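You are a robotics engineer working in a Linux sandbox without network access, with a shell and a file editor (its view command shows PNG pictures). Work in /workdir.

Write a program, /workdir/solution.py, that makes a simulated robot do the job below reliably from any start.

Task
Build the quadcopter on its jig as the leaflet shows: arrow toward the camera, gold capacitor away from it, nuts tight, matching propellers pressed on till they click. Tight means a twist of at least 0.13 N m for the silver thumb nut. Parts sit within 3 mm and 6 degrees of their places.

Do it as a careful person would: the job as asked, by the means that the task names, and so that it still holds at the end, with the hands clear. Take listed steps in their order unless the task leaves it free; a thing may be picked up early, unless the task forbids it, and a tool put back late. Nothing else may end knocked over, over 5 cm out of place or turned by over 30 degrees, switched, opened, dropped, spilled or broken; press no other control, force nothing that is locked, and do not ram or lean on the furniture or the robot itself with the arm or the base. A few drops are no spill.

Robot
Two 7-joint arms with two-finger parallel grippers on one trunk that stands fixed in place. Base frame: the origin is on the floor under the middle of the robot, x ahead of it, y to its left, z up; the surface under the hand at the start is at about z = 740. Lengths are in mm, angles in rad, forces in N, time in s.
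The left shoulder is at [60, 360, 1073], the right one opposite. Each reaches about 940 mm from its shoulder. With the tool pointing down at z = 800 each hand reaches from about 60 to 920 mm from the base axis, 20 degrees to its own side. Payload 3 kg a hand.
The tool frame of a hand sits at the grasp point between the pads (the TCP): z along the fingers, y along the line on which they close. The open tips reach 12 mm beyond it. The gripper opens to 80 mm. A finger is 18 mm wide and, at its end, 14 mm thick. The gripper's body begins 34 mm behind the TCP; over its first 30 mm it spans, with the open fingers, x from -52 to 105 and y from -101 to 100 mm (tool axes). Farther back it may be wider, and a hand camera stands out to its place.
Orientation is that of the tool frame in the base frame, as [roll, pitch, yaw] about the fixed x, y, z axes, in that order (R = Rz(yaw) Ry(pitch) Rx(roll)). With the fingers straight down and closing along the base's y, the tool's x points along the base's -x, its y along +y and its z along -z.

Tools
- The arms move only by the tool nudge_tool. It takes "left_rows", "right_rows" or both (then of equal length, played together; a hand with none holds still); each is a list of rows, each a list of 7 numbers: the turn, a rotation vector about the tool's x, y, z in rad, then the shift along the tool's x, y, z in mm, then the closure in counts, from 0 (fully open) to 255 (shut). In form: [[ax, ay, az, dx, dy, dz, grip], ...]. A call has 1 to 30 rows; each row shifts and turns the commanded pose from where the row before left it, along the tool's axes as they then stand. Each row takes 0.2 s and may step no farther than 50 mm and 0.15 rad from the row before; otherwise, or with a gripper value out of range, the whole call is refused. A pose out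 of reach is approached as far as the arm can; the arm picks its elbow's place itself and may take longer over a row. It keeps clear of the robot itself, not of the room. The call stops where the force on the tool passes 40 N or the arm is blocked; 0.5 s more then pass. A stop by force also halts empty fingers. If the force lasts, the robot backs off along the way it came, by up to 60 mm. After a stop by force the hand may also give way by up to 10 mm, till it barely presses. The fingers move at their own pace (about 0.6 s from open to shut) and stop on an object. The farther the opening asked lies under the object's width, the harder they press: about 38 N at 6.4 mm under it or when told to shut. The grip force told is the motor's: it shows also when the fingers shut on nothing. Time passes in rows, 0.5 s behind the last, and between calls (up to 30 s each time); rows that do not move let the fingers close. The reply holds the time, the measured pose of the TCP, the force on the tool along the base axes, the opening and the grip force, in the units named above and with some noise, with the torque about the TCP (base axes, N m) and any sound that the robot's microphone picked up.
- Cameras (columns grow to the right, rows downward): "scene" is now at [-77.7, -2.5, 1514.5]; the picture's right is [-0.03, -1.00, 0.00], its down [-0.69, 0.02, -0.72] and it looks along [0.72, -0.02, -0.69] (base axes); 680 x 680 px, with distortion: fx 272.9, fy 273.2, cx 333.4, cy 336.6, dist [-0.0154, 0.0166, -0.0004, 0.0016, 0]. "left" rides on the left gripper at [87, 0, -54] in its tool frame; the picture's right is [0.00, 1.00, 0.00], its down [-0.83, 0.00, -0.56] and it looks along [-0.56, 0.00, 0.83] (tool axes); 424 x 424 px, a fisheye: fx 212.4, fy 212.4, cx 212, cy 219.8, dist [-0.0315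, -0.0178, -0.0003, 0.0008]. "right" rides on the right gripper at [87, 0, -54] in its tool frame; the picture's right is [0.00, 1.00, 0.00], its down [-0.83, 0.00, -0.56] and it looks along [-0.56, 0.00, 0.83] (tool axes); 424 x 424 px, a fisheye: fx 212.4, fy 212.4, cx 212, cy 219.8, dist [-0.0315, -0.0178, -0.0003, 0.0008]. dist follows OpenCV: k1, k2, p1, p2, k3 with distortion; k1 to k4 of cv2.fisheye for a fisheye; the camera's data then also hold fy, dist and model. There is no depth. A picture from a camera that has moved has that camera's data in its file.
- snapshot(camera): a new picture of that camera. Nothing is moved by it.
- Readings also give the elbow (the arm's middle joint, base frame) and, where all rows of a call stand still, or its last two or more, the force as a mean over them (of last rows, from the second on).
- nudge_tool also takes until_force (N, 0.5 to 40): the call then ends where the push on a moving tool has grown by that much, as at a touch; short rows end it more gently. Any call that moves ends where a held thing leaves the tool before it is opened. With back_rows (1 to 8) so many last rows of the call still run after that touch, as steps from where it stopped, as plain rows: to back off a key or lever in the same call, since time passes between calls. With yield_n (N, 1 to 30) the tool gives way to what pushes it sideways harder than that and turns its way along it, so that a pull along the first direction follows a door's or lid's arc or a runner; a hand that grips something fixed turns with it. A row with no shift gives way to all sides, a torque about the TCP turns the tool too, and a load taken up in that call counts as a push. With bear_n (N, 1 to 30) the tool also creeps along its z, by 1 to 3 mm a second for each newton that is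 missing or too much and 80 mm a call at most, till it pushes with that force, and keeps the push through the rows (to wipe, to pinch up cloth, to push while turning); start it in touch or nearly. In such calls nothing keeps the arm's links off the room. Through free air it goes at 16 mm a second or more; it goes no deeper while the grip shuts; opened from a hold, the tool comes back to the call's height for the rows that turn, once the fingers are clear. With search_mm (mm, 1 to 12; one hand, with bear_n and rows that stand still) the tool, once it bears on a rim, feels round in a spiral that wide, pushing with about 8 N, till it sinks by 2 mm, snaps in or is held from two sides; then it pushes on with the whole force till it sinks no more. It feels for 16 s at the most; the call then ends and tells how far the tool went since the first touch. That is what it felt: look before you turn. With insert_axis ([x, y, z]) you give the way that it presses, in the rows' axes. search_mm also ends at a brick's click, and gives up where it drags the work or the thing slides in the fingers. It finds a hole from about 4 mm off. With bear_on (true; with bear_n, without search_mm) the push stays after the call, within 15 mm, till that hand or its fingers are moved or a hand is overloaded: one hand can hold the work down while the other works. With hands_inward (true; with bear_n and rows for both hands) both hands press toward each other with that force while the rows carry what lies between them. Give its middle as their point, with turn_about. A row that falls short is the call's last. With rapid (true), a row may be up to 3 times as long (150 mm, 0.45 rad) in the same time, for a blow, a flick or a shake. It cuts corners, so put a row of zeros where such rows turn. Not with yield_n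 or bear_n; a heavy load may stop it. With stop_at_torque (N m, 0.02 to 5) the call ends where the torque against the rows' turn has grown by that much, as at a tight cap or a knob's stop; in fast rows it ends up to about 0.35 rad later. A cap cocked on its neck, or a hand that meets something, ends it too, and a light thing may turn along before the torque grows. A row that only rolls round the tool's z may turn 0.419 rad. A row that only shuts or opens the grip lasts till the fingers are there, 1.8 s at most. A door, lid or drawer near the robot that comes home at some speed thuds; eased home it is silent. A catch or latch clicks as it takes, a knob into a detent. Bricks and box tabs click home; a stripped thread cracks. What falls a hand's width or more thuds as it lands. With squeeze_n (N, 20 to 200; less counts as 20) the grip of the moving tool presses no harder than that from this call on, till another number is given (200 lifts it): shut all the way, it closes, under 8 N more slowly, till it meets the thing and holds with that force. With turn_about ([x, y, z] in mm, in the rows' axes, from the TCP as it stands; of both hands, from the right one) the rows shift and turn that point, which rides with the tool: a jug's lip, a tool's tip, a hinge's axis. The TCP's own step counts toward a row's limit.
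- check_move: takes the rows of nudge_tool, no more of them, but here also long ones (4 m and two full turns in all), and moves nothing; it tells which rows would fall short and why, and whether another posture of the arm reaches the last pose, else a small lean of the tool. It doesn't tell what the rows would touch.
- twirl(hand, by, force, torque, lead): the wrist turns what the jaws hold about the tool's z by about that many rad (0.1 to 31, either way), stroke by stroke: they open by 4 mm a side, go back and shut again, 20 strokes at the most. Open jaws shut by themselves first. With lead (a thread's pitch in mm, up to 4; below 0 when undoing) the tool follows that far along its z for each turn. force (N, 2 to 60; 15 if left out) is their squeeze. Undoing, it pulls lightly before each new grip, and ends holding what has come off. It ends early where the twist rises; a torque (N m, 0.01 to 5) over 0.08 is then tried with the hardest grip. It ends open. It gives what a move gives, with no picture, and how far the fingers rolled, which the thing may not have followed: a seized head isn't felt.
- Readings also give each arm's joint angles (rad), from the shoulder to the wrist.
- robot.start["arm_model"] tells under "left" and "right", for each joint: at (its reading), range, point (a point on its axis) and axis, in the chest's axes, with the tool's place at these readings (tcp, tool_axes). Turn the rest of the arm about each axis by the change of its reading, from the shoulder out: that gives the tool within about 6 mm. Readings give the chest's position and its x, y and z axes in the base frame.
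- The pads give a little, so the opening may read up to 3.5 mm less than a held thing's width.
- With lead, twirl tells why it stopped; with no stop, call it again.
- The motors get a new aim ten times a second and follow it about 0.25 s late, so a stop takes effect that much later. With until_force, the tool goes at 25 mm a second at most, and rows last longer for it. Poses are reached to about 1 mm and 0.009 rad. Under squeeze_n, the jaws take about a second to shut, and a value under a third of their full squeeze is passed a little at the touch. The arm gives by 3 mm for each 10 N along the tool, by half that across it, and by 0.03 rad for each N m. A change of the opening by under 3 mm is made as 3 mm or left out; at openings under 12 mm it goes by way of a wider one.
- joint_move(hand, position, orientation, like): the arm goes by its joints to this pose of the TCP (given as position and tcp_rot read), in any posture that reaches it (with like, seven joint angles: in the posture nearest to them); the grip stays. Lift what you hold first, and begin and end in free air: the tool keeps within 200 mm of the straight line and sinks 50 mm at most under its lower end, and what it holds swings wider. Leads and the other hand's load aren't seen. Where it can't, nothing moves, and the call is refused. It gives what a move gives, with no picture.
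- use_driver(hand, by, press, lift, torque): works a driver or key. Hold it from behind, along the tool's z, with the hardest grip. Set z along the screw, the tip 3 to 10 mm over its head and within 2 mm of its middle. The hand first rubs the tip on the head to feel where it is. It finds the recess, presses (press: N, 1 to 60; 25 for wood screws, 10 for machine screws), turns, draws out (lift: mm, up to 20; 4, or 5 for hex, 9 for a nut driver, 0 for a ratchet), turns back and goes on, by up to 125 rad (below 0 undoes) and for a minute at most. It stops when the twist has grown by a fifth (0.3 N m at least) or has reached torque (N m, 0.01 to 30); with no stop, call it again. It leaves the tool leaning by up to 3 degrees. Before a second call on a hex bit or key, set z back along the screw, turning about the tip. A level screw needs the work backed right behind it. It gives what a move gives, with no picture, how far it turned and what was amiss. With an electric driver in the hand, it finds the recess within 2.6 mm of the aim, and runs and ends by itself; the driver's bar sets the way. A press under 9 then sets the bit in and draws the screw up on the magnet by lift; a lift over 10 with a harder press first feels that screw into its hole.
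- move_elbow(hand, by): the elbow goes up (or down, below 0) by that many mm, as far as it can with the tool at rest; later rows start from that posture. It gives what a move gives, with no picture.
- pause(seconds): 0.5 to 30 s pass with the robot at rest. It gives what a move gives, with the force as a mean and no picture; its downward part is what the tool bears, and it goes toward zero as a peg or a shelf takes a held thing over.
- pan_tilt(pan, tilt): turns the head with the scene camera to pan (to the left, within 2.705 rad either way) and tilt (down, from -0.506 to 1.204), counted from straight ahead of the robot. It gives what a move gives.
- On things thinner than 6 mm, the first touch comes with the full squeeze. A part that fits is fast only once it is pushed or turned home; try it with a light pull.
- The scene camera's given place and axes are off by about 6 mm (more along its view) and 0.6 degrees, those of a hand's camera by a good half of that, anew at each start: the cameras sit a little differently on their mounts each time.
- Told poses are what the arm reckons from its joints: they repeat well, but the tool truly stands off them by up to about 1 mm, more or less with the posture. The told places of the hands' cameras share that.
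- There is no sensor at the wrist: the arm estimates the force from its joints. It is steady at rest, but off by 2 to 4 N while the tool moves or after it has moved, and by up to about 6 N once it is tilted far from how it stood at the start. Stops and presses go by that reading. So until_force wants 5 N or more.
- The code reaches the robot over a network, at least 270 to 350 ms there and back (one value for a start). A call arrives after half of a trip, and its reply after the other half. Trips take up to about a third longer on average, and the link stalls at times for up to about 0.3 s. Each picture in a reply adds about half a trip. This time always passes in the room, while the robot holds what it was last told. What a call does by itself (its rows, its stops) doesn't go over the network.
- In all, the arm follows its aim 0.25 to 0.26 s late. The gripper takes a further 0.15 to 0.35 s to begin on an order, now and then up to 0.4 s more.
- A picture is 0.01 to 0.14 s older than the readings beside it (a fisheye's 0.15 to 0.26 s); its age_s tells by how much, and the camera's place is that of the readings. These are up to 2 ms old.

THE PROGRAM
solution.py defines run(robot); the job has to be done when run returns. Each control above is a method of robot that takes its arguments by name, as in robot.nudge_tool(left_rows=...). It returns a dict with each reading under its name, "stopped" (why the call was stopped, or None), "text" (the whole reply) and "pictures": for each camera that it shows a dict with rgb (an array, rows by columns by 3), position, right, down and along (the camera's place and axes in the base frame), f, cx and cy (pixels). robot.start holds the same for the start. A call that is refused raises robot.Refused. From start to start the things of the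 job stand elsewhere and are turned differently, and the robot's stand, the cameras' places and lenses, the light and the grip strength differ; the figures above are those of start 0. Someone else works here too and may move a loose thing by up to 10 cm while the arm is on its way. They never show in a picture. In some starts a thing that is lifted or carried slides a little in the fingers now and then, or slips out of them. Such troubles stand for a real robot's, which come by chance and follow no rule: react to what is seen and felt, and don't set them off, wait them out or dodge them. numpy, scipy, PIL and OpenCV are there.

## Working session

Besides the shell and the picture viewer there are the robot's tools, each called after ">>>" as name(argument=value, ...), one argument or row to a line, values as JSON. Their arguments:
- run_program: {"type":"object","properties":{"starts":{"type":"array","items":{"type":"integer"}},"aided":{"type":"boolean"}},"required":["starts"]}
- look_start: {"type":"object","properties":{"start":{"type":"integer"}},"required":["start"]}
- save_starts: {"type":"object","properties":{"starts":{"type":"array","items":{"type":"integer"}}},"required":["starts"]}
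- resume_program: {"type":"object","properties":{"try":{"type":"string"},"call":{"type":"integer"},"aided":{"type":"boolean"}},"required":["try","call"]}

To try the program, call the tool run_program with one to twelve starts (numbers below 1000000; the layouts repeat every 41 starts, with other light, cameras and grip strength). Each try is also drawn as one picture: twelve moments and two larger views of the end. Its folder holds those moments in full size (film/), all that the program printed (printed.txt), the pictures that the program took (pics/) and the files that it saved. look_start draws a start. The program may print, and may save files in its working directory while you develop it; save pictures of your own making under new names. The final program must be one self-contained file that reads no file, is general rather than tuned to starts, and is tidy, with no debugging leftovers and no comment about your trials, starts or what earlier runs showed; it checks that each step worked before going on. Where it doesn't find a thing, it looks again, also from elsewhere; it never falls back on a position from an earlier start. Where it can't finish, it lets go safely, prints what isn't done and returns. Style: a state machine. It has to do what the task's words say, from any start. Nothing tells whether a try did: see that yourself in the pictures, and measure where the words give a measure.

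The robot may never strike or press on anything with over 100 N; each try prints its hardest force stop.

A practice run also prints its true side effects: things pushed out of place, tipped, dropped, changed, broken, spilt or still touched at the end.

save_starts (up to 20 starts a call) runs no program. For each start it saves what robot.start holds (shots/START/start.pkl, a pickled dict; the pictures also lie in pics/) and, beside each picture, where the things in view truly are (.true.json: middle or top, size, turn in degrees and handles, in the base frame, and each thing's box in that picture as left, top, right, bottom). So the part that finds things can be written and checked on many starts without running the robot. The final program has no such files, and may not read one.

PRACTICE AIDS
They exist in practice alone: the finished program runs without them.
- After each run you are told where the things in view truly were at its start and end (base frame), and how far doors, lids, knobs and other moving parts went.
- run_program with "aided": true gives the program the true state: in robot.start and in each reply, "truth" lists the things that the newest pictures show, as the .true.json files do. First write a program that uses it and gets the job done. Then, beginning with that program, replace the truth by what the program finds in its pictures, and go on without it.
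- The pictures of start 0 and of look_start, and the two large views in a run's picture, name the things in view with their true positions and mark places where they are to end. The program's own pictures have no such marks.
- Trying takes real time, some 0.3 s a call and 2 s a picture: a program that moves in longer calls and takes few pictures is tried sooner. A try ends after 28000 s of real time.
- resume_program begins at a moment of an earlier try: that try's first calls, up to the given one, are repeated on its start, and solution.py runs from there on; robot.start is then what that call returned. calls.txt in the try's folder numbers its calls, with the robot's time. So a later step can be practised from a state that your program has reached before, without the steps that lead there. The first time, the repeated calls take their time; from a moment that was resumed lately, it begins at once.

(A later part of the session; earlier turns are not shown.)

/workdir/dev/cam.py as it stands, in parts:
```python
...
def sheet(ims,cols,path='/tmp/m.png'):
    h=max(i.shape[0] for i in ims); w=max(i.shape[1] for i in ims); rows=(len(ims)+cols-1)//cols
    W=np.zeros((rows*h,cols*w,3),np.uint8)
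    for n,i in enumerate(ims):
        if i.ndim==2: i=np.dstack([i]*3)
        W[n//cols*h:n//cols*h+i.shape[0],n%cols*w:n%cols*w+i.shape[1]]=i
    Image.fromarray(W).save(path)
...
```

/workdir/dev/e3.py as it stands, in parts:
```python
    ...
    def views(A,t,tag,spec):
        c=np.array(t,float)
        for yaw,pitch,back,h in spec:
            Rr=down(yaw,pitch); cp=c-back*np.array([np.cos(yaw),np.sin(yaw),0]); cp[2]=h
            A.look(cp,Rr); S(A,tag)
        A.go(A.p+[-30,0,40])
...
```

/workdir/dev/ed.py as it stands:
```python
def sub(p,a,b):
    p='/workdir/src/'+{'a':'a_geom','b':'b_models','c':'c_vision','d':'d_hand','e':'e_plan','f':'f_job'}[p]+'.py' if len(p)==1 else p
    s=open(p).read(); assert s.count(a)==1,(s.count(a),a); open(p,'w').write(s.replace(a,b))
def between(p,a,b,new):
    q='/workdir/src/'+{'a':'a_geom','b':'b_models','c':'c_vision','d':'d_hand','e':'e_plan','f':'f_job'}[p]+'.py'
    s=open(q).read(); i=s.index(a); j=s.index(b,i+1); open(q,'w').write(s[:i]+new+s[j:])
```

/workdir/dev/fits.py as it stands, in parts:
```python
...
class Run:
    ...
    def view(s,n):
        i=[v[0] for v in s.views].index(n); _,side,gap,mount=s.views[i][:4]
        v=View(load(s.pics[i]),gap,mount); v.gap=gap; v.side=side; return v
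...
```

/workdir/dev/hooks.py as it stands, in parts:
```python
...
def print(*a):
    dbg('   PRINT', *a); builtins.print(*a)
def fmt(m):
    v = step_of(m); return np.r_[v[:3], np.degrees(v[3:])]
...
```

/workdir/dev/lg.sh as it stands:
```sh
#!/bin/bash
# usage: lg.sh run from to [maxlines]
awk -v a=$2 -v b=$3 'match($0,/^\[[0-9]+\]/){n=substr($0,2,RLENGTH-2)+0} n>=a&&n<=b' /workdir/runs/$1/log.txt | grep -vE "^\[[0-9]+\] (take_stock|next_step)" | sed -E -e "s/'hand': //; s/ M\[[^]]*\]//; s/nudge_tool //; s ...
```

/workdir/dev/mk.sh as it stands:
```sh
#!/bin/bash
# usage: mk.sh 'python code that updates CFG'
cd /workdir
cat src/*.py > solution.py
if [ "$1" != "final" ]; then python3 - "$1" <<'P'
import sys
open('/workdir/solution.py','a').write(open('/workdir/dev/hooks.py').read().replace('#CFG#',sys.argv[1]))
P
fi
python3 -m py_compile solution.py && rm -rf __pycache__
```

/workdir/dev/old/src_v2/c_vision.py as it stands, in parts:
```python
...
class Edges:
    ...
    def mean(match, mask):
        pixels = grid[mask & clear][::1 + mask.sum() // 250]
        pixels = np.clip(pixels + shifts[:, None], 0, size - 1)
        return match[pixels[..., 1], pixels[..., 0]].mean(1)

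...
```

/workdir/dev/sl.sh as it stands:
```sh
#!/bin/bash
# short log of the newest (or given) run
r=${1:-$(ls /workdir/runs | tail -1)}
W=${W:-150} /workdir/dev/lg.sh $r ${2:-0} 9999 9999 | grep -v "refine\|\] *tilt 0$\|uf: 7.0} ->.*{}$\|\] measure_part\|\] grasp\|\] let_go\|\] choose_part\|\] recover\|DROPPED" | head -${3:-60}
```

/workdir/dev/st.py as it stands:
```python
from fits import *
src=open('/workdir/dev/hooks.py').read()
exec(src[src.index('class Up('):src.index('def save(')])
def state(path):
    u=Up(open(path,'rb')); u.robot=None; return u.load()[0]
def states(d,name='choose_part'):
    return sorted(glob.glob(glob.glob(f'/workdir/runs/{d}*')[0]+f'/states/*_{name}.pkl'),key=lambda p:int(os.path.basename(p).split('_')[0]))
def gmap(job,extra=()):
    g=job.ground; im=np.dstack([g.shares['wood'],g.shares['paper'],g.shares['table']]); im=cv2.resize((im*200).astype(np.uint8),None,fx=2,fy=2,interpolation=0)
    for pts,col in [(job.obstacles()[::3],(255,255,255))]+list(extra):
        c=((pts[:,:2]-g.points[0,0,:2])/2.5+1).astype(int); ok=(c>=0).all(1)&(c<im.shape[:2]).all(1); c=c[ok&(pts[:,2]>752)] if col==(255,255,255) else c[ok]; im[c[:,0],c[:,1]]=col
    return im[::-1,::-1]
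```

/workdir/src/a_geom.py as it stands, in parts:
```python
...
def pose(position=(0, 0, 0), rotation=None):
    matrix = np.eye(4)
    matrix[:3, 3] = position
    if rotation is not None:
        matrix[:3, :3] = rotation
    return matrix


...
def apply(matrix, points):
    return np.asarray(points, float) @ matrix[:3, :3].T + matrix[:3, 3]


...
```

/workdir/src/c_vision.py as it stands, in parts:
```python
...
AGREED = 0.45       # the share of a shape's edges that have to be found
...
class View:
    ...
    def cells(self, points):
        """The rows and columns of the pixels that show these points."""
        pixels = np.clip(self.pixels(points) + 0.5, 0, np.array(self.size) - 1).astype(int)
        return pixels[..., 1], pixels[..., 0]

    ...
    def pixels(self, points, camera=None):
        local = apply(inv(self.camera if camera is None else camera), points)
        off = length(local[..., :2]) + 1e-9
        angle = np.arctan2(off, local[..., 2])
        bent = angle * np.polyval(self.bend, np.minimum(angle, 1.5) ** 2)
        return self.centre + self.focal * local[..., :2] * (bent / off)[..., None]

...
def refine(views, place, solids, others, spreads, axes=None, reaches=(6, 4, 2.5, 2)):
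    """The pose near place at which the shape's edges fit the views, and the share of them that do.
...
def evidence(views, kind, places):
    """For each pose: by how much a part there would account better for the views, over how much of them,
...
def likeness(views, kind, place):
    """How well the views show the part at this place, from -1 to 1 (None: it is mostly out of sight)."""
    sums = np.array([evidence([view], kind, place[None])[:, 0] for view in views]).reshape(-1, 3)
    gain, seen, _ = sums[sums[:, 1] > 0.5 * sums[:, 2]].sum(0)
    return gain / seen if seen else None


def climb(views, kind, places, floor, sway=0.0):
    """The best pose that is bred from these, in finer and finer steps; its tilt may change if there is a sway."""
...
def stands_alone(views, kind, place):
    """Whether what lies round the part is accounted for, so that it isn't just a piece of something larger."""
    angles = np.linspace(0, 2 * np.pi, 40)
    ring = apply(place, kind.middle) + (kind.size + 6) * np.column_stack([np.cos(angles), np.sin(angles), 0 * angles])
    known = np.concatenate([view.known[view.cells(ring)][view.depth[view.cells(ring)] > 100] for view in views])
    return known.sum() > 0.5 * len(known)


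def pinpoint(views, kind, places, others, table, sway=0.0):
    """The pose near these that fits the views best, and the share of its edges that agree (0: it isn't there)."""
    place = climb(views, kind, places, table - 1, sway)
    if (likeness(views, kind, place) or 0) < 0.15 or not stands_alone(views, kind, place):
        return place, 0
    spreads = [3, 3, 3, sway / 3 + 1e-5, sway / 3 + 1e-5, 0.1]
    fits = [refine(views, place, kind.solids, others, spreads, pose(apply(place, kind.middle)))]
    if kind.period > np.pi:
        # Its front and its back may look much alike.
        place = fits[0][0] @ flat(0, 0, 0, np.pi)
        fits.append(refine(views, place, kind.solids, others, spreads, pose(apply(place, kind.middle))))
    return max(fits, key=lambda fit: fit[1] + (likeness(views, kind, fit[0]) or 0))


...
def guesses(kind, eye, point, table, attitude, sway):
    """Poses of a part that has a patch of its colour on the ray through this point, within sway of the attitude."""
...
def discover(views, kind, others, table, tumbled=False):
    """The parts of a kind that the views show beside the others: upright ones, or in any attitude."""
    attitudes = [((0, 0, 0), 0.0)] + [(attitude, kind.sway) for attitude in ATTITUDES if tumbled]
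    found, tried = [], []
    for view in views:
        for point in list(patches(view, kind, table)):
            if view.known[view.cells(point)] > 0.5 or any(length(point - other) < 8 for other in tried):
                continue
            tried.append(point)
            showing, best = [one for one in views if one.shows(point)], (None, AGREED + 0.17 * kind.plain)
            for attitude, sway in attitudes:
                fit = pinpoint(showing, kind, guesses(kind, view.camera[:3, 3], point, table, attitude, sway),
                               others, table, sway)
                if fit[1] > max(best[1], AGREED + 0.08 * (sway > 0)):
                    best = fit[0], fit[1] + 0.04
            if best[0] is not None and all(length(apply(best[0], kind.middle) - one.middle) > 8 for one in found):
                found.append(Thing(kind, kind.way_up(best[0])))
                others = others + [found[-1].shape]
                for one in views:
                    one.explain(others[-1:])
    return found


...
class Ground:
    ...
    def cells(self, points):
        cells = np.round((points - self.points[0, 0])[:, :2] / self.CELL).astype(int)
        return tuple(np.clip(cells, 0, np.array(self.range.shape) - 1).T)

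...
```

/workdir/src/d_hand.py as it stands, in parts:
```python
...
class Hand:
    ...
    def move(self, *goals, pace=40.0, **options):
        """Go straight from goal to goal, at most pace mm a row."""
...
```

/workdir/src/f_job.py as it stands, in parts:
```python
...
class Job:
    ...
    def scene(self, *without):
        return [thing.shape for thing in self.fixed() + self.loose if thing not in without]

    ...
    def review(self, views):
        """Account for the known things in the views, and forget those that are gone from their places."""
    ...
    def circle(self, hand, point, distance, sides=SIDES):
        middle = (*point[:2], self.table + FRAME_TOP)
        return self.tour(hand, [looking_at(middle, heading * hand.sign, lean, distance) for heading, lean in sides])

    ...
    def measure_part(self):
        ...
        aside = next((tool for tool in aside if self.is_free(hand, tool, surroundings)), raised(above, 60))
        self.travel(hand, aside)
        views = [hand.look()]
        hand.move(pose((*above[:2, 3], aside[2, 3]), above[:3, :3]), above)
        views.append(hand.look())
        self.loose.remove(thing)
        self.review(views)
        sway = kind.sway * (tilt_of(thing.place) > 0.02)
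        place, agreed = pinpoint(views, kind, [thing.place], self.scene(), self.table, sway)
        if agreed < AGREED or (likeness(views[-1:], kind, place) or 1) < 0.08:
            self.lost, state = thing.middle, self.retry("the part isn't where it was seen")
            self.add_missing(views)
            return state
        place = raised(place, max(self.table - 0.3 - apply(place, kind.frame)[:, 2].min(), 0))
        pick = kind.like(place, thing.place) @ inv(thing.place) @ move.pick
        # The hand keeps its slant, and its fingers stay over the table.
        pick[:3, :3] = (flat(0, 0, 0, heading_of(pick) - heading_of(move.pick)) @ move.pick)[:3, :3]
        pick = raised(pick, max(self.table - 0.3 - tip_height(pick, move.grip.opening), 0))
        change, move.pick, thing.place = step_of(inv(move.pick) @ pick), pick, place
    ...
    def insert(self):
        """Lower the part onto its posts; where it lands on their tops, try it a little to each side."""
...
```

```bash
cd /workdir; for r in $(ls runs | tail -3); do echo == $r; dev/sl.sh $r 0 45; done
```

```text
== 034_start87
AUTO (0.0, '028_start87', 314)
 plan right grip [ 1.11 0. -17.94 0. -8. 0. ] open 13 cost 3.2 twist -0 spare 32
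 held [-0.06 -0.03 -0.08 -0.12 0.14 -0.23] gap 22.0
[325] carry top plate
 #328 {} -> p[851.6, -401.5, 869.7] F[-1.1, 0.3, 0.7] g22.0/36.3 {'right hand out of reach, approached as far as the arm can': 'row 3 (row 3: the arm 
 INDUCED DROP at row 1 of 8 [ 852.13 -401.41 869.23]
 #331 {} -> p[852.6, -402.3, 890.0] F[-0.4, -0.2, 0.6] g36.9/0.0 {'right hand out of reach, approached as far as the arm can': 'row 2 (row 2: the arm 
 PRINT top plate: the part slipped out of the fingers
[331] search top plate
 plan right grip [ 0.56 0. -17.4 0. -4. 0. ] open 13 cost 2.6 twist 4 spare 31
 held [-0.15 0.03 0.24 0.1 0.01 0.14] gap 22.0
[360] carry top plate
[361] align top plate
 part vs seat [ 0.39 -0.22 18.21 0.12 0.14 -0.07] held [-0.13 0.02 0.52 0.02 0.14 0.16]
[363] insert top plate
 part vs seat [ 0.48 0.52 -0.3 0.01 0.14 -0.08] held [-0.13 0.02 0.52 0.02 0.14 0.16]
[366] inspect top plate
== 035_start87
AUTO (0.0, '028_start87', 475)
 plan right grip [ -0. 0. -17.5 0. 0. 0. ] open 13 cost 1.5 twist 6 spare 194
 held [-0.32 -0.06 -0.59 -0.21 -0. -0.03] gap 17.8
[487] carry near left nut
 #491 {} -> p[664.5, -332.9, 891.6] F[-2.5, 1.2, 0.9] g61.0/0.1 {'heard': 'thud'}
 INDUCED DROP at row 1 of 8 [ 664.67 -333.31 892. ]
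 PRINT near left nut: the part slipped out of the fingers
[493] search near left nut
 thumb nut [ 710.78 -371.32 757.05 -50.08] tilt 90
 plan right grip [ -2.74 -7.03 -12.91 -49.5 -33.8 -102.73] open 13 cost 68.3 ASIDE [ 704.28 -559.99 759.31] twist -31 spare 25
 PRINT near left nut: the fingers didn't get round the part as they should
 plan right grip [ -0.15 -8.05 -10.49 -40.46 -39.64 -84.49] open 13 cost 76.2 ASIDE [ 703.09 -559.99 759.31] twist -27 spare 34
 held [-2.1 0.04 -0.06 0.21 -0.3 0.19] gap 17.6
[532] set_down near left nut
[537] search near left nut
 plan right grip [ -0. 0. -17.5 0. 0. 0. ] open 13 cost 1.5 twist 5 spare 119
 held [ 0.04 0.03 -0.35 0.09 -0.11 0.1 ] gap 17.8
[564] carry near left nut
[566] align near left nut
 part vs seat [ 0.52 0.12 14.96 -0.14 0.07 0. ] held [ 0.38 -0.01 0.36 0.09 -0.11 0.08]
[569] insert near left nut
 #570 {uf: 7.0} -> p[718.3, 31.8, 823.6] F[-1.0, 0.7, 1.5] g17.8/35.8 {'stopped': 'r9 changed'
 part vs seat [-0.08 0.33 4.36 -0.14 0.07 0. ] held [ 0.38 -0.01 0.36 0.09 -0.11 0.08]
[572] inspect near left nut
 plan left grip [ -0. 0. -17.5 0. 0. 0. ] open 13 cost 1.2 twist -3 spare 70
 held [-0.53 -0.03 -0.32 -0.09 -0.29 -0.09] gap 17.8
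[584] tighten near left nut
== 036_start87
AUTO (0.0, '028_start87', 147)
 plan left grip [ 48. -0. -9. -0. -0. -180.] open 13 cost 3.0 twist -191 spare 213
 held [ 0.4 0.02 -0.61 0.09 -0.29 -0.01] gap 14.0
[159] carry near left motor arm
 INDUCED DROP at row 1 of 8 [655.51 330.1 881.8 ]
 PRINT near left motor arm: the part slipped out of the fingers
[165] search near left motor arm
 orange motor arm [593.92 331.52 774.69 -32.56] tilt 91
 plan left grip [ -2.21 -5.57 -21.59 -32.82 48.11 62.73] open 13 cost 56.2 ASIDE [764.56 263.99 761.91] twist -122 spare 199
 PRINT near left motor arm: the part isn't where it was seen
[181] search near left motor arm
 #184 {} -> p[564.9, 362.2, 882.9] F[0.6, -0.4, -0.1] g79.9/0.2 {'q': '[1.251, 0.59, -1.232, 2.325, 0.827, 0.791, -0.567]'}
 #185 {} -> p[565.0, 362.0, 882.9] F[0.5, -0.5, 0.0] g79.9/0.1 {'q': '[1.253, 0.59, -1.232, 2.325, 0.829, 0.789, -0.569]'}
 #186 {} -> p[566.3, 362.2, 882.7] F[0.0, -0.8, 0.0] g79.9/0.1 {'q': '[1.248, 0.592, -1.229, 2.321, 0.829, 0.789, -0.569]'}
 #188 {} -> p[560.0, 370.5, 882.4] F[0.7, -1.6, 1.0] g79.9/0.2 {'q': '[1.339, 0.798, -1.353, 2.316, 1.038, 0.941, 0.489]'}
 orange motor arm [593.85 331.68 774.22 -32.24] tilt 91
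 plan left grip [ -2.13 -5.47 -21.62 -32.79 47.81 63.13] open 13 cost 56.2 ASIDE [764.44 263.62 761.88] twist -122 spare 200
 PRINT near left motor arm: the part isn't where it was seen
[199] search near left motor arm
 #204 {} -> p[559.7, 370.9, 882.6] F[0.3, -1.0, 0.3] g79.9/0.1 {'q': '[1.253, 0.581, -1.244, 2.342, 0.827, 0.782, 0.609]'}
 orange motor arm [593.92 331.64 774.16 -32.27] tilt 91
 plan left grip [ -2.15 -5.5 -21.61 -32.86 47.94 63.04] open 13 cost 56.2 ASIDE [764.46 263.67 761.88] twist -122 spare 199
 PRINT near left motor arm: the part isn't where it was seen
[221] search near left motor arm
 orange motor arm [594. 331.6 774.17 -32.3 ] tilt 91
 plan left grip [ -2.14 -5.49 -21.61 -32.87 47.93 63.07] open 13 cost 56.2 ASIDE [764.45 263.65 761.88] twist -122 spare 199
 PRINT near left motor arm: the part isn't where it was seen
[239] search near left motor arm
 #242 {} -> p[565.2, 361.8, 882.3] F[0.7, -1.5, 0.5] g79.6/0.1 {'q': '[1.243, 0.583, -1.222, 2.323, 0.817, 0.787, -0.565]'}
 #244 {} -> p[559.6, 371.0, 882.4] F[1.4, -0.9, 0.8] g79.6/0.1 {'q': '[1.332, 0.775, -1.344, 2.32, 1.021, 0.925, 0.496]'}
 orange motor arm [593.84 331.69 774.33 -31.99] tilt 91
 plan left grip [ -2.09 -5.4 -21.64 -32.77 47.59 63.4 ] open 13 cost 56.3 ASIDE [764.37 263.36 761.92] twist -122 spare 200
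 PRINT near left motor arm: the part isn't where it was seen
[259] search near left motor arm
 #265 {} -> p[559.7, 370.5, 881.9] F[1.3, 0.0, 0.3] g79.6/0.0 {'q': '[1.243, 0.572, -1.236, 2.342, 0.819, 0.778, 0.613]'}
 orange motor arm [593.82 331.67 774.23 -32.31] tilt 91
 plan left grip [ -2.16 -5.5 -21.61 -32.76 47.87 63. ] open 13 cost 56.2 ASIDE [764.49 263.75 761.88] twist -122 spare 200
 PRINT near left motor arm: the part isn't where it was seen
[281] search near left motor arm
 orange motor arm [593.92 331.65 774.2 -32.28] tilt 91
 plan left grip [ -2.15 -5.5 -21.6 -32.89 47.96 63.06] open 13 cost 56.2 ASIDE [764.45 263.65 761.89] twist -122 spare 199
 PRINT near left motor arm: the part isn't where it was seen
[300] search near left motor arm
 #303 {} -> p[565.4, 362.4, 881.8] F[0.5, -0.6, -0.7] g79.6/0.0 {'q': '[1.243, 0.586, -1.223, 2.321, 0.824, 0.791, -0.567]'}
 #305 {} -> p[560.2, 371.0, 881.7] F[0.5, -0.8, 1.0] g79.6/0.1 {'q': '[1.332, 0.791, -1.349, 2.316, 1.035, 0.939, 0.489]'}
```

```bash
cd /workdir && W=170 dev/lg.sh 036_start87 165 181 100 | tail -7; cd dev; grep -n snapshot ../runs/036_start87/calls.txt | sed -n '20,60p' | tr '\n' ' ' | cut -c1-600; cat fits.py | head -50
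```

```text
 refine ['orange motor arm'] [183, 187, 189, 191, 193, 195] d [ -0.05 -4.55 -0.78 -14.35 0.87 -8.74] at [593.86 331.67 774.22 -32.25] tilt 91 agreed 0.83
 refine ['orange motor arm'] [183, 187, 189, 191, 193, 195] d [-0.29 0.1 -0.03 0.13 0.84 -0.52] at [594.07 331.57 774.42 102.09] tilt 91 agreed 0.34
 refine ['orange motor arm'] [183, 187, 189, 191, 193, 195] d [ 2.82 -1.05 1.24 -8.63 -2.94 -3.41] at [596.5 332.46 767.94 -24.15] tilt 55 agreed 0.28
 refine ['orange motor arm'] [183, 187, 189, 191, 193, 195] d [ 0.03 -0.14 -0.4 1.6 0.62 -1.73] at [596.49 332.21 767.59 135.63] tilt 57 agreed 0.12
 refine ['orange motor arm'] [183, 187, 189, 191, 193, 195] d [ 0.82 1.18 0.14 -8.84 4.11 -0.68] at [592.61 335.4 780.39 -34.05] tilt 140 agreed 0.40
 refine ['orange motor arm'] [183, 187, 189, 191, 193, 195] d [-0.24 0.39 0.06 3.55 0.97 1.51] at [592.88 335.68 780.64 38.61] tilt 143 agreed 0.12
 orange motor arm [593.85 331.68 774.22 -32.24] tilt 91
63:63 122.8 s snapshot 66:66 127.1 s snapshot 70:70 132.1 s snapshot 72:72 135.5 s snapshot 74:74 161.8 s snapshot 76:76 163.8 s snapshot 83:83 178.3 s snapshot 89:89 192.4 s snapshot 91:91 199.8 s snapshot 93:93 201.8 s snapshot 109:109 236.3 s snapshot 111:111 238.5 s snapshot 121:121 256.5 s snapshot 127:127 270.9 s snapshot 131:131 280.5 s snapshot 133:133 282.6 s snapshot 141:141 299.6 s snapshot 147:147 313.9 s snapshot 149:149 319.0 s snapshot 151:151 321.0 s snapshot 167:167 352.1 s snapshot 169:169 354.6 s snapshot 171:171 358.8 s snapshot 173:173 365.4 s snapshot 175:175 369.2 s snap
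from lib import *
import os
def kind_of(n): return [k for k in KINDS+[JIG] if k.name==n][0]
def fmt(m):
    v = step_of(m); return np.r_[v[:3], np.degrees(v[3:])]
class Run:
    def __init__(s,d):
        s.d=d if os.path.isdir(d) else glob.glob(f'/workdir/runs/{d}*')[0]
        s.fits,s.views=pickle.load(open(s.d+'/fits.pkl','rb'))
        s.pics=sorted(p for p in glob.glob(s.d+'/pics/*.png') if not os.path.basename(p).startswith('000'))
        s.pics.sort(key=lambda p:int(os.path.basename(p).split('_')[0]))
    def view(s,n):
        i=[v[0] for v in s.views].index(n); _,side,gap,mount=s.views[i][:4]
        v=View(load(s.pics[i]),gap,mount); v.gap=gap; v.side=side; return v
    def fit(s,n,name=None):
        return [f for f in s.fits if n in [v[0] for v in f['views']] and (name is None or name in f['kind'][0])]
def over(v,place,kind,k=4,others=[],pad=14):
    w=wire(v,place,kind.solids,[v.hand]+others)
    P=v.pixels(apply(place,kind.frame)); lo=np.maximum(P.min(0)-pad,0).astype(int); hi=np.minimum(P.max(0)+pad,423).astype(int)
    return show(v,[],crop=(lo[0],lo[1],hi[0],hi[1]),k=k,wire=w)
```

```bash
cd /workdir && W=170 dev/lg.sh 036_start87 165 180 100 | tail -6; cd dev; cat > t_x.py <<'E'
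from st import *
r=Run('036'); job=state('/workdir/runs/036_start87/states/177_measure_part.pkl') if os.path.exists('/workdir/runs/036_start87/states/177_measure_part.pkl') else None
print([v[0] for v in r.views][:14]); print(os.listdir('/workdir/runs/036_start87/states')[:12])
E
python3 t_x.py
```

```text
 refine ['orange motor arm'] [167, 169, 171] d [ 0.13 -2.14 0.51 -3.98 3.03 0.27] at [505.96 296.19 844.79 54.59] tilt 113 agreed 0.06
 orange motor arm [593.92 331.52 774.69 -32.56] tilt 91
[177] choose_part near left motor arm
 plan left grip [ -2.21 -5.57 -21.59 -32.82 48.11 62.73] open 13 cost 56.2 ASIDE [764.56 263.99 761.91] twist -122 spare 199
[177] measure_part near left motor arm
 PRINT near left motor arm: the part isn't where it was seen
[149, 151, 167, 169, 171, 173, 175, 177, 179, 181, 183, 187, 189, 191]
['274_measure_part.pkl', '217_measure_part.pkl', '165_search.pkl', '177_choose_part.pkl', '195_measure_part.pkl', '319_search.pkl', '163_recover.pkl', '199_search.pkl', '147_choose_part.pkl', '217_choose_part.pkl', '195_choose_part.pkl', '281_search.pkl']
```

```bash
cd /workdir/dev; export OMP_NUM_THREADS=1; cat > t_x.py <<'E'
from st import *
r=Run('036'); job=state('/workdir/runs/036_start87/states/177_measure_part.pkl')
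t=job.thing; views=[r.view(179),r.view(181)]; job.loose.remove(t); job.review(views)
place=climb(views,t.kind,[t.place],job.table-1,.35); print(fmt(t.place),fmt(place),likeness(views,t.kind,t.place),likeness(views,t.kind,place),stands_alone(views,t.kind,place))
print(refine(views,t.place,t.kind.solids,job.scene(),[3,3,3,.1,.1,.1],pose(t.middle))[1])
ims=[]
for v in views+[r.view(169)]:
    im=gam(np.clip(v.rgb*190,0,255),.75).copy()
    for p in v.pixels(t.frame).astype(int): cv2.circle(im,tuple(map(int,p)),0,(0,255,255))
    ims.append(cv2.resize(im,None,fx=1.4,fy=1.4)[::-1,::-1])
sheet(ims,3)
E
python3 t_x.py
```

```text
[593.92 331.52 774.69 -93.    -1.03 -32.56] [592.92 331.36 773.37 -85.69   7.86 -30.53] 0.5215250673007755 0.4634538185897638 True
0.8260869565217391
```

View /tmp/m.png

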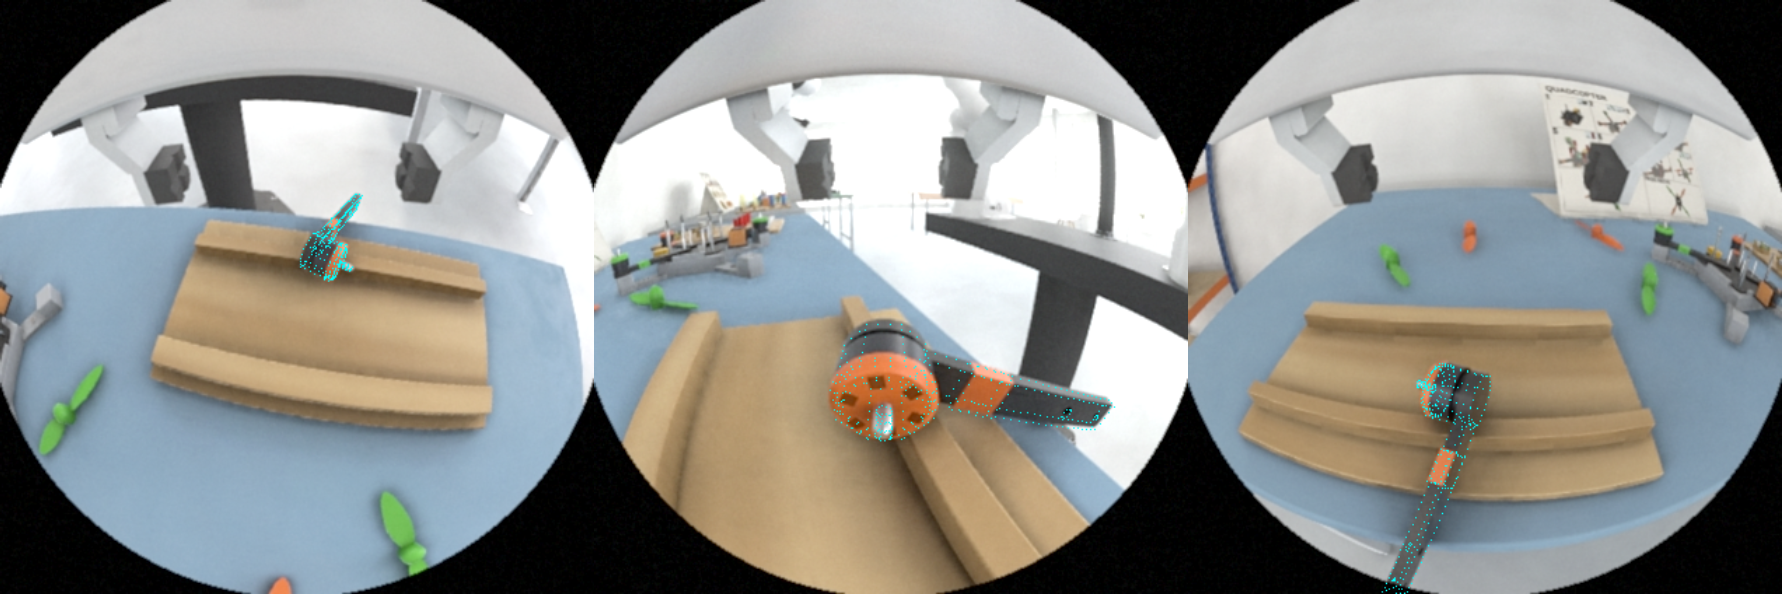

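```bash
cd /workdir/dev; export OMP_NUM_THREADS=1; grep -n -A6 "^\[177\] measure" ../runs/036_start87/log.txt | cut -c1-200; cat > t_x.py <<'E'
from st import *
r=Run('036'); job=state('/workdir/runs/036_start87/states/177_measure_part.pkl')
t=job.thing; views=[r.view(179),r.view(181)]; job.loose.remove(t); job.review(views); kind=t.kind
for place in t.place, climb(views,t.kind,[t.place],job.table-1,.35):
    angles = np.linspace(0, 2 * np.pi, 40)
    ring = apply(place, kind.middle) + (kind.size + 6) * np.column_stack([np.cos(angles), np.sin(angles), 0 * angles])
    known = np.concatenate([view.known[view.cells(ring)][view.depth[view.cells(ring)] > 100] for view in views]); print(known.mean(), evidence(views,kind,place[None]).T)
E
python3 t_x.py
```

```text
29:[177] measure_part near left motor arm (41s cpu 17)
30-   PRINT near left motor arm: the part isn't where it was seen
31-[181] take_stock near left motor arm (51s cpu 19)
32-[181] search near left motor arm (51s cpu 19)
33-   #184 t408.4 nudge_tool {} -> p[564.9, 362.2, 882.9] F[0.6, -0.4, -0.1] M[-0.1, -0.22, 0.03] g79.9/0.2 {'q': '[1.251, 0.59, -1.232, 2.325, 0.827, 0.791, -0.567]'}
34-   #185 t409.5 nudge_tool {} -> p[565.0, 362.0, 882.9] F[0.5, -0.5, 0.0] M[-0.09, -0.22, 0.03] g79.9/0.1 {'q': '[1.253, 0.59, -1.232, 2.325, 0.829, 0.789, -0.569]'}
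35-   #186 t410.5 nudge_tool {} -> p[566.3, 362.2, 882.7] F[0.0, -0.8, 0.0] M[-0.08, -0.19, -0.04] g79.9/0.1 {'q': '[1.248, 0.592, -1.229, 2.321, 0.829, 0.789, -0.569]'}
0.555605321164222 [[0.   0.01 0.01]]
0.560280681164894 [[0.   0.01 0.01]]
```

```bash
cd /workdir && export OMP_NUM_THREADS=1 && grep -n "pinpoint" src/*.py dev/*.py | cut -c1-140; python3 - <<'P'
import sys; sys.path.insert(0,'dev')
from ed import *
sub('c',"""def pinpoint(views, kind, places, others, table, sway=0.0):
    \"\"\"The pose near these that fits the views best, and the share of its edges that agree (0: it isn't there).\"\"\"
    place = climb(views, kind, places, table - 1, sway)
    if (likeness(views, kind, place) or 0) < 0.15 or not stands_alone(views, kind, place):
        return place, 0
""","""def pinpoint(views, kind, place, others, sway):
    \"\"\"The pose near this that fits the views best, and the share of its edges that agree (0: it isn't there).\"\"\"
    if (likeness(views, kind, place) or 0) < 0.15:
        return place, 0
""")
sub('c',"""                fit = pinpoint(showing, kind, guesses(kind, view.camera[:3, 3], point, table, attitude, sway),
                               others, table, sway)
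""","""                rough = guesses(kind, view.camera[:3, 3], point, table, attitude, sway)
                rough = climb(showing, kind, rough, table - 1, sway)
                fit = pinpoint(showing, kind, rough, others, sway) if stands_alone(showing, kind, rough) else (rough, 0)
""")
sub('f',"""        place, agreed = pinpoint(views, kind, [thing.place], self.scene(), self.table, sway)
        if agreed < AGREED or (likeness(views[-1:], kind, place) or 1) < 0.08:
""","""        place, agreed = pinpoint(views, kind, climb(views, kind, [thing.place], self.table - 1, sway), self.scene(), sway)
        if agreed < AGREED or (likeness(views[-1:], kind, place) or 1) < 0.08:
            self.mishaps.append(move.pick)
""")
P
dev/mk.sh "CFG.update(auto=['036_start87'], stop=\"name=='tighten' or first and first.part\")"
```

```text
src/c_vision.py:286:def pinpoint(views, kind, places, others, table, sway=0.0):
src/c_vision.py:337:                fit = pinpoint(showing, kind, guesses(kind, view.camera[:3, 3], point, table, attitude, sway),
src/f_job.py:300:        place, agreed = pinpoint(views, kind, [thing.place], self.scene(), self.table, sway)
dev/t_drop.py:24:                p,g,a=pinpoint(vs,k,guesses(k,eye,ray,(job.table,job.table+70),tum),scene,job.table,tum); res.append((g*sta
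```

>>> resume_program(
  try="036_start87",
  call=177,
  aided=true,
)

```text
start 87: the program ran to its end; ended at 522 s after 60 calls; force stops 0; side effects: none; picture: runs/037_start87/film.png
truly, at the start (base frame, mm): orange motor arm middle [638.0, 448.0, 778.0], turned -2.0 degrees; green motor arm middle [635.0, 388.0, 778.0], turned -2.0 degrees; orange motor arm middle [630.0, 269.0, 778.0], turned -2.0 degrees; green motor arm middle [633.0, 329.0, 778.0], turned -2.0 degrees; speed controller middle [815.0, -273.0, 763.0], turned -93.0 degrees; flight controller middle [901.0, -278.0, 763.0], turned -93.0 degrees; top plate middle [855.0, -401.0, 765.0], turned -93.0 degrees; red sleeve middle [732.0, -254.0, 763.0], turned -93.0 degrees; red sleeve middle [729.0, -314.0, 763.0], turned -93.0 degrees; red sleeve middle [726.0, -374.0, 763.0], turned -93.0 degrees; red sleeve middle [723.0, -434.0, 763.0], turned -93.0 degrees; small orange propeller middle [895.0, 349.0, 750.0], turned 1.0 degrees; small green propeller middle [807.0, 434.0, 750.0], turned 29.0 degrees; small orange propeller middle [910.0, 161.0, 750.0], turned 16.0 degrees; small green propeller middle [756.0, 152.0, 750.0], turned -29.0 degrees; silver thumb nut middle [667.0, -251.0, 755.0], turned 177.0 degrees
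truly, at the end (base frame, mm): orange motor arm middle [697.0, 54.0, 779.0], turned 135.0 degrees; green motor arm middle [697.0, -54.0, 779.0], turned -135.0 degrees; orange motor arm middle [804.0, -55.0, 779.0], turned -45.0 degrees; green motor arm middle [804.0, 53.0, 779.0], turned 45.0 degrees; speed controller middle [815.0, -273.0, 763.0], turned -93.0 degrees; flight controller middle [901.0, -278.0, 763.0], turned -93.0 degrees; top plate middle [855.0, -401.0, 765.0], turned -93.0 degrees; red sleeve middle [732.0, -254.0, 763.0], turned -93.0 degrees; red sleeve middle [729.0, -314.0, 763.0], turned -93.0 degrees; red sleeve middle [726.0, -374.0, 763.0], turned -93.0 degrees; red sleeve middle [723.0, -434.0, 763.0], turned -93.0 degrees; small orange propeller middle [895.0, 349.0, 750.0], turned 1.0 degrees; small green propeller middle [807.0, 434.0, 750.0], turned 29.0 degrees; small orange propeller middle [910.0, 161.0, 750.0], turned 16.0 degrees; small green propeller middle [756.0, 152.0, 750.0], turned -29.0 degrees; silver thumb nut middle [667.0, -251.0, 755.0], turned 177.0 degrees
near left motor arm: the part lies differently than it seemed
```

```bash
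cd /workdir; dev/sl.sh | grep -v "'q'"
```

```text
AUTO (0.0, '036_start87', 177)
 plan left grip [ -2.21 -5.57 -21.59 -32.82 48.11 62.73] open 13 cost 56.2 ASIDE [764.56 263.99 761.91] twist -122 spare 199
 PRINT near left motor arm: the part lies differently than it seemed
 plan left grip [ -2.17 -5.54 -21.59 -32.96 48.14 62.91] open 13 cost 56.2 ASIDE [764.49 263.77 761.94] twist -121 spare 202
 held [-0.17 -0.01 -0.2 -0.14 -0.2 0.12] gap 25.7
[192] set_down near left motor arm
[198] search near left motor arm
 plan left grip [ -0. 0. -19.5 0. 0. 90. ] open 13 cost 15.2 twist 77 spare 84
 held [-0.32 -0.07 0.07 -0.21 0. 0.03] gap 27.0
[229] carry near left motor arm
[230] align near left motor arm
 part vs seat [-0.6 -0.12 55.1 0.19 -0.06 0.29] held [-0.07 -0.18 0.83 -0.44 -0.01 -0.09]
[232] insert near left motor arm
 #234 {uf: 7.0} -> p[661.7, 88.2, 782.8] F[0.7, -0.6, 1.0] g27.0/36.2 {'stopped': 'r8 changed '
 part vs seat [-0.39 -0.45 0.6 0.19 -0.06 0.29] held [-0.07 -0.18 0.83 -0.44 -0.01 -0.09]
[236] inspect near left motor arm
```

```bash
cd /workdir && rm -rf /tmp/src_038 && cp -r src /tmp/src_038 && dev/mk.sh ""
```

```text
(no output)
```

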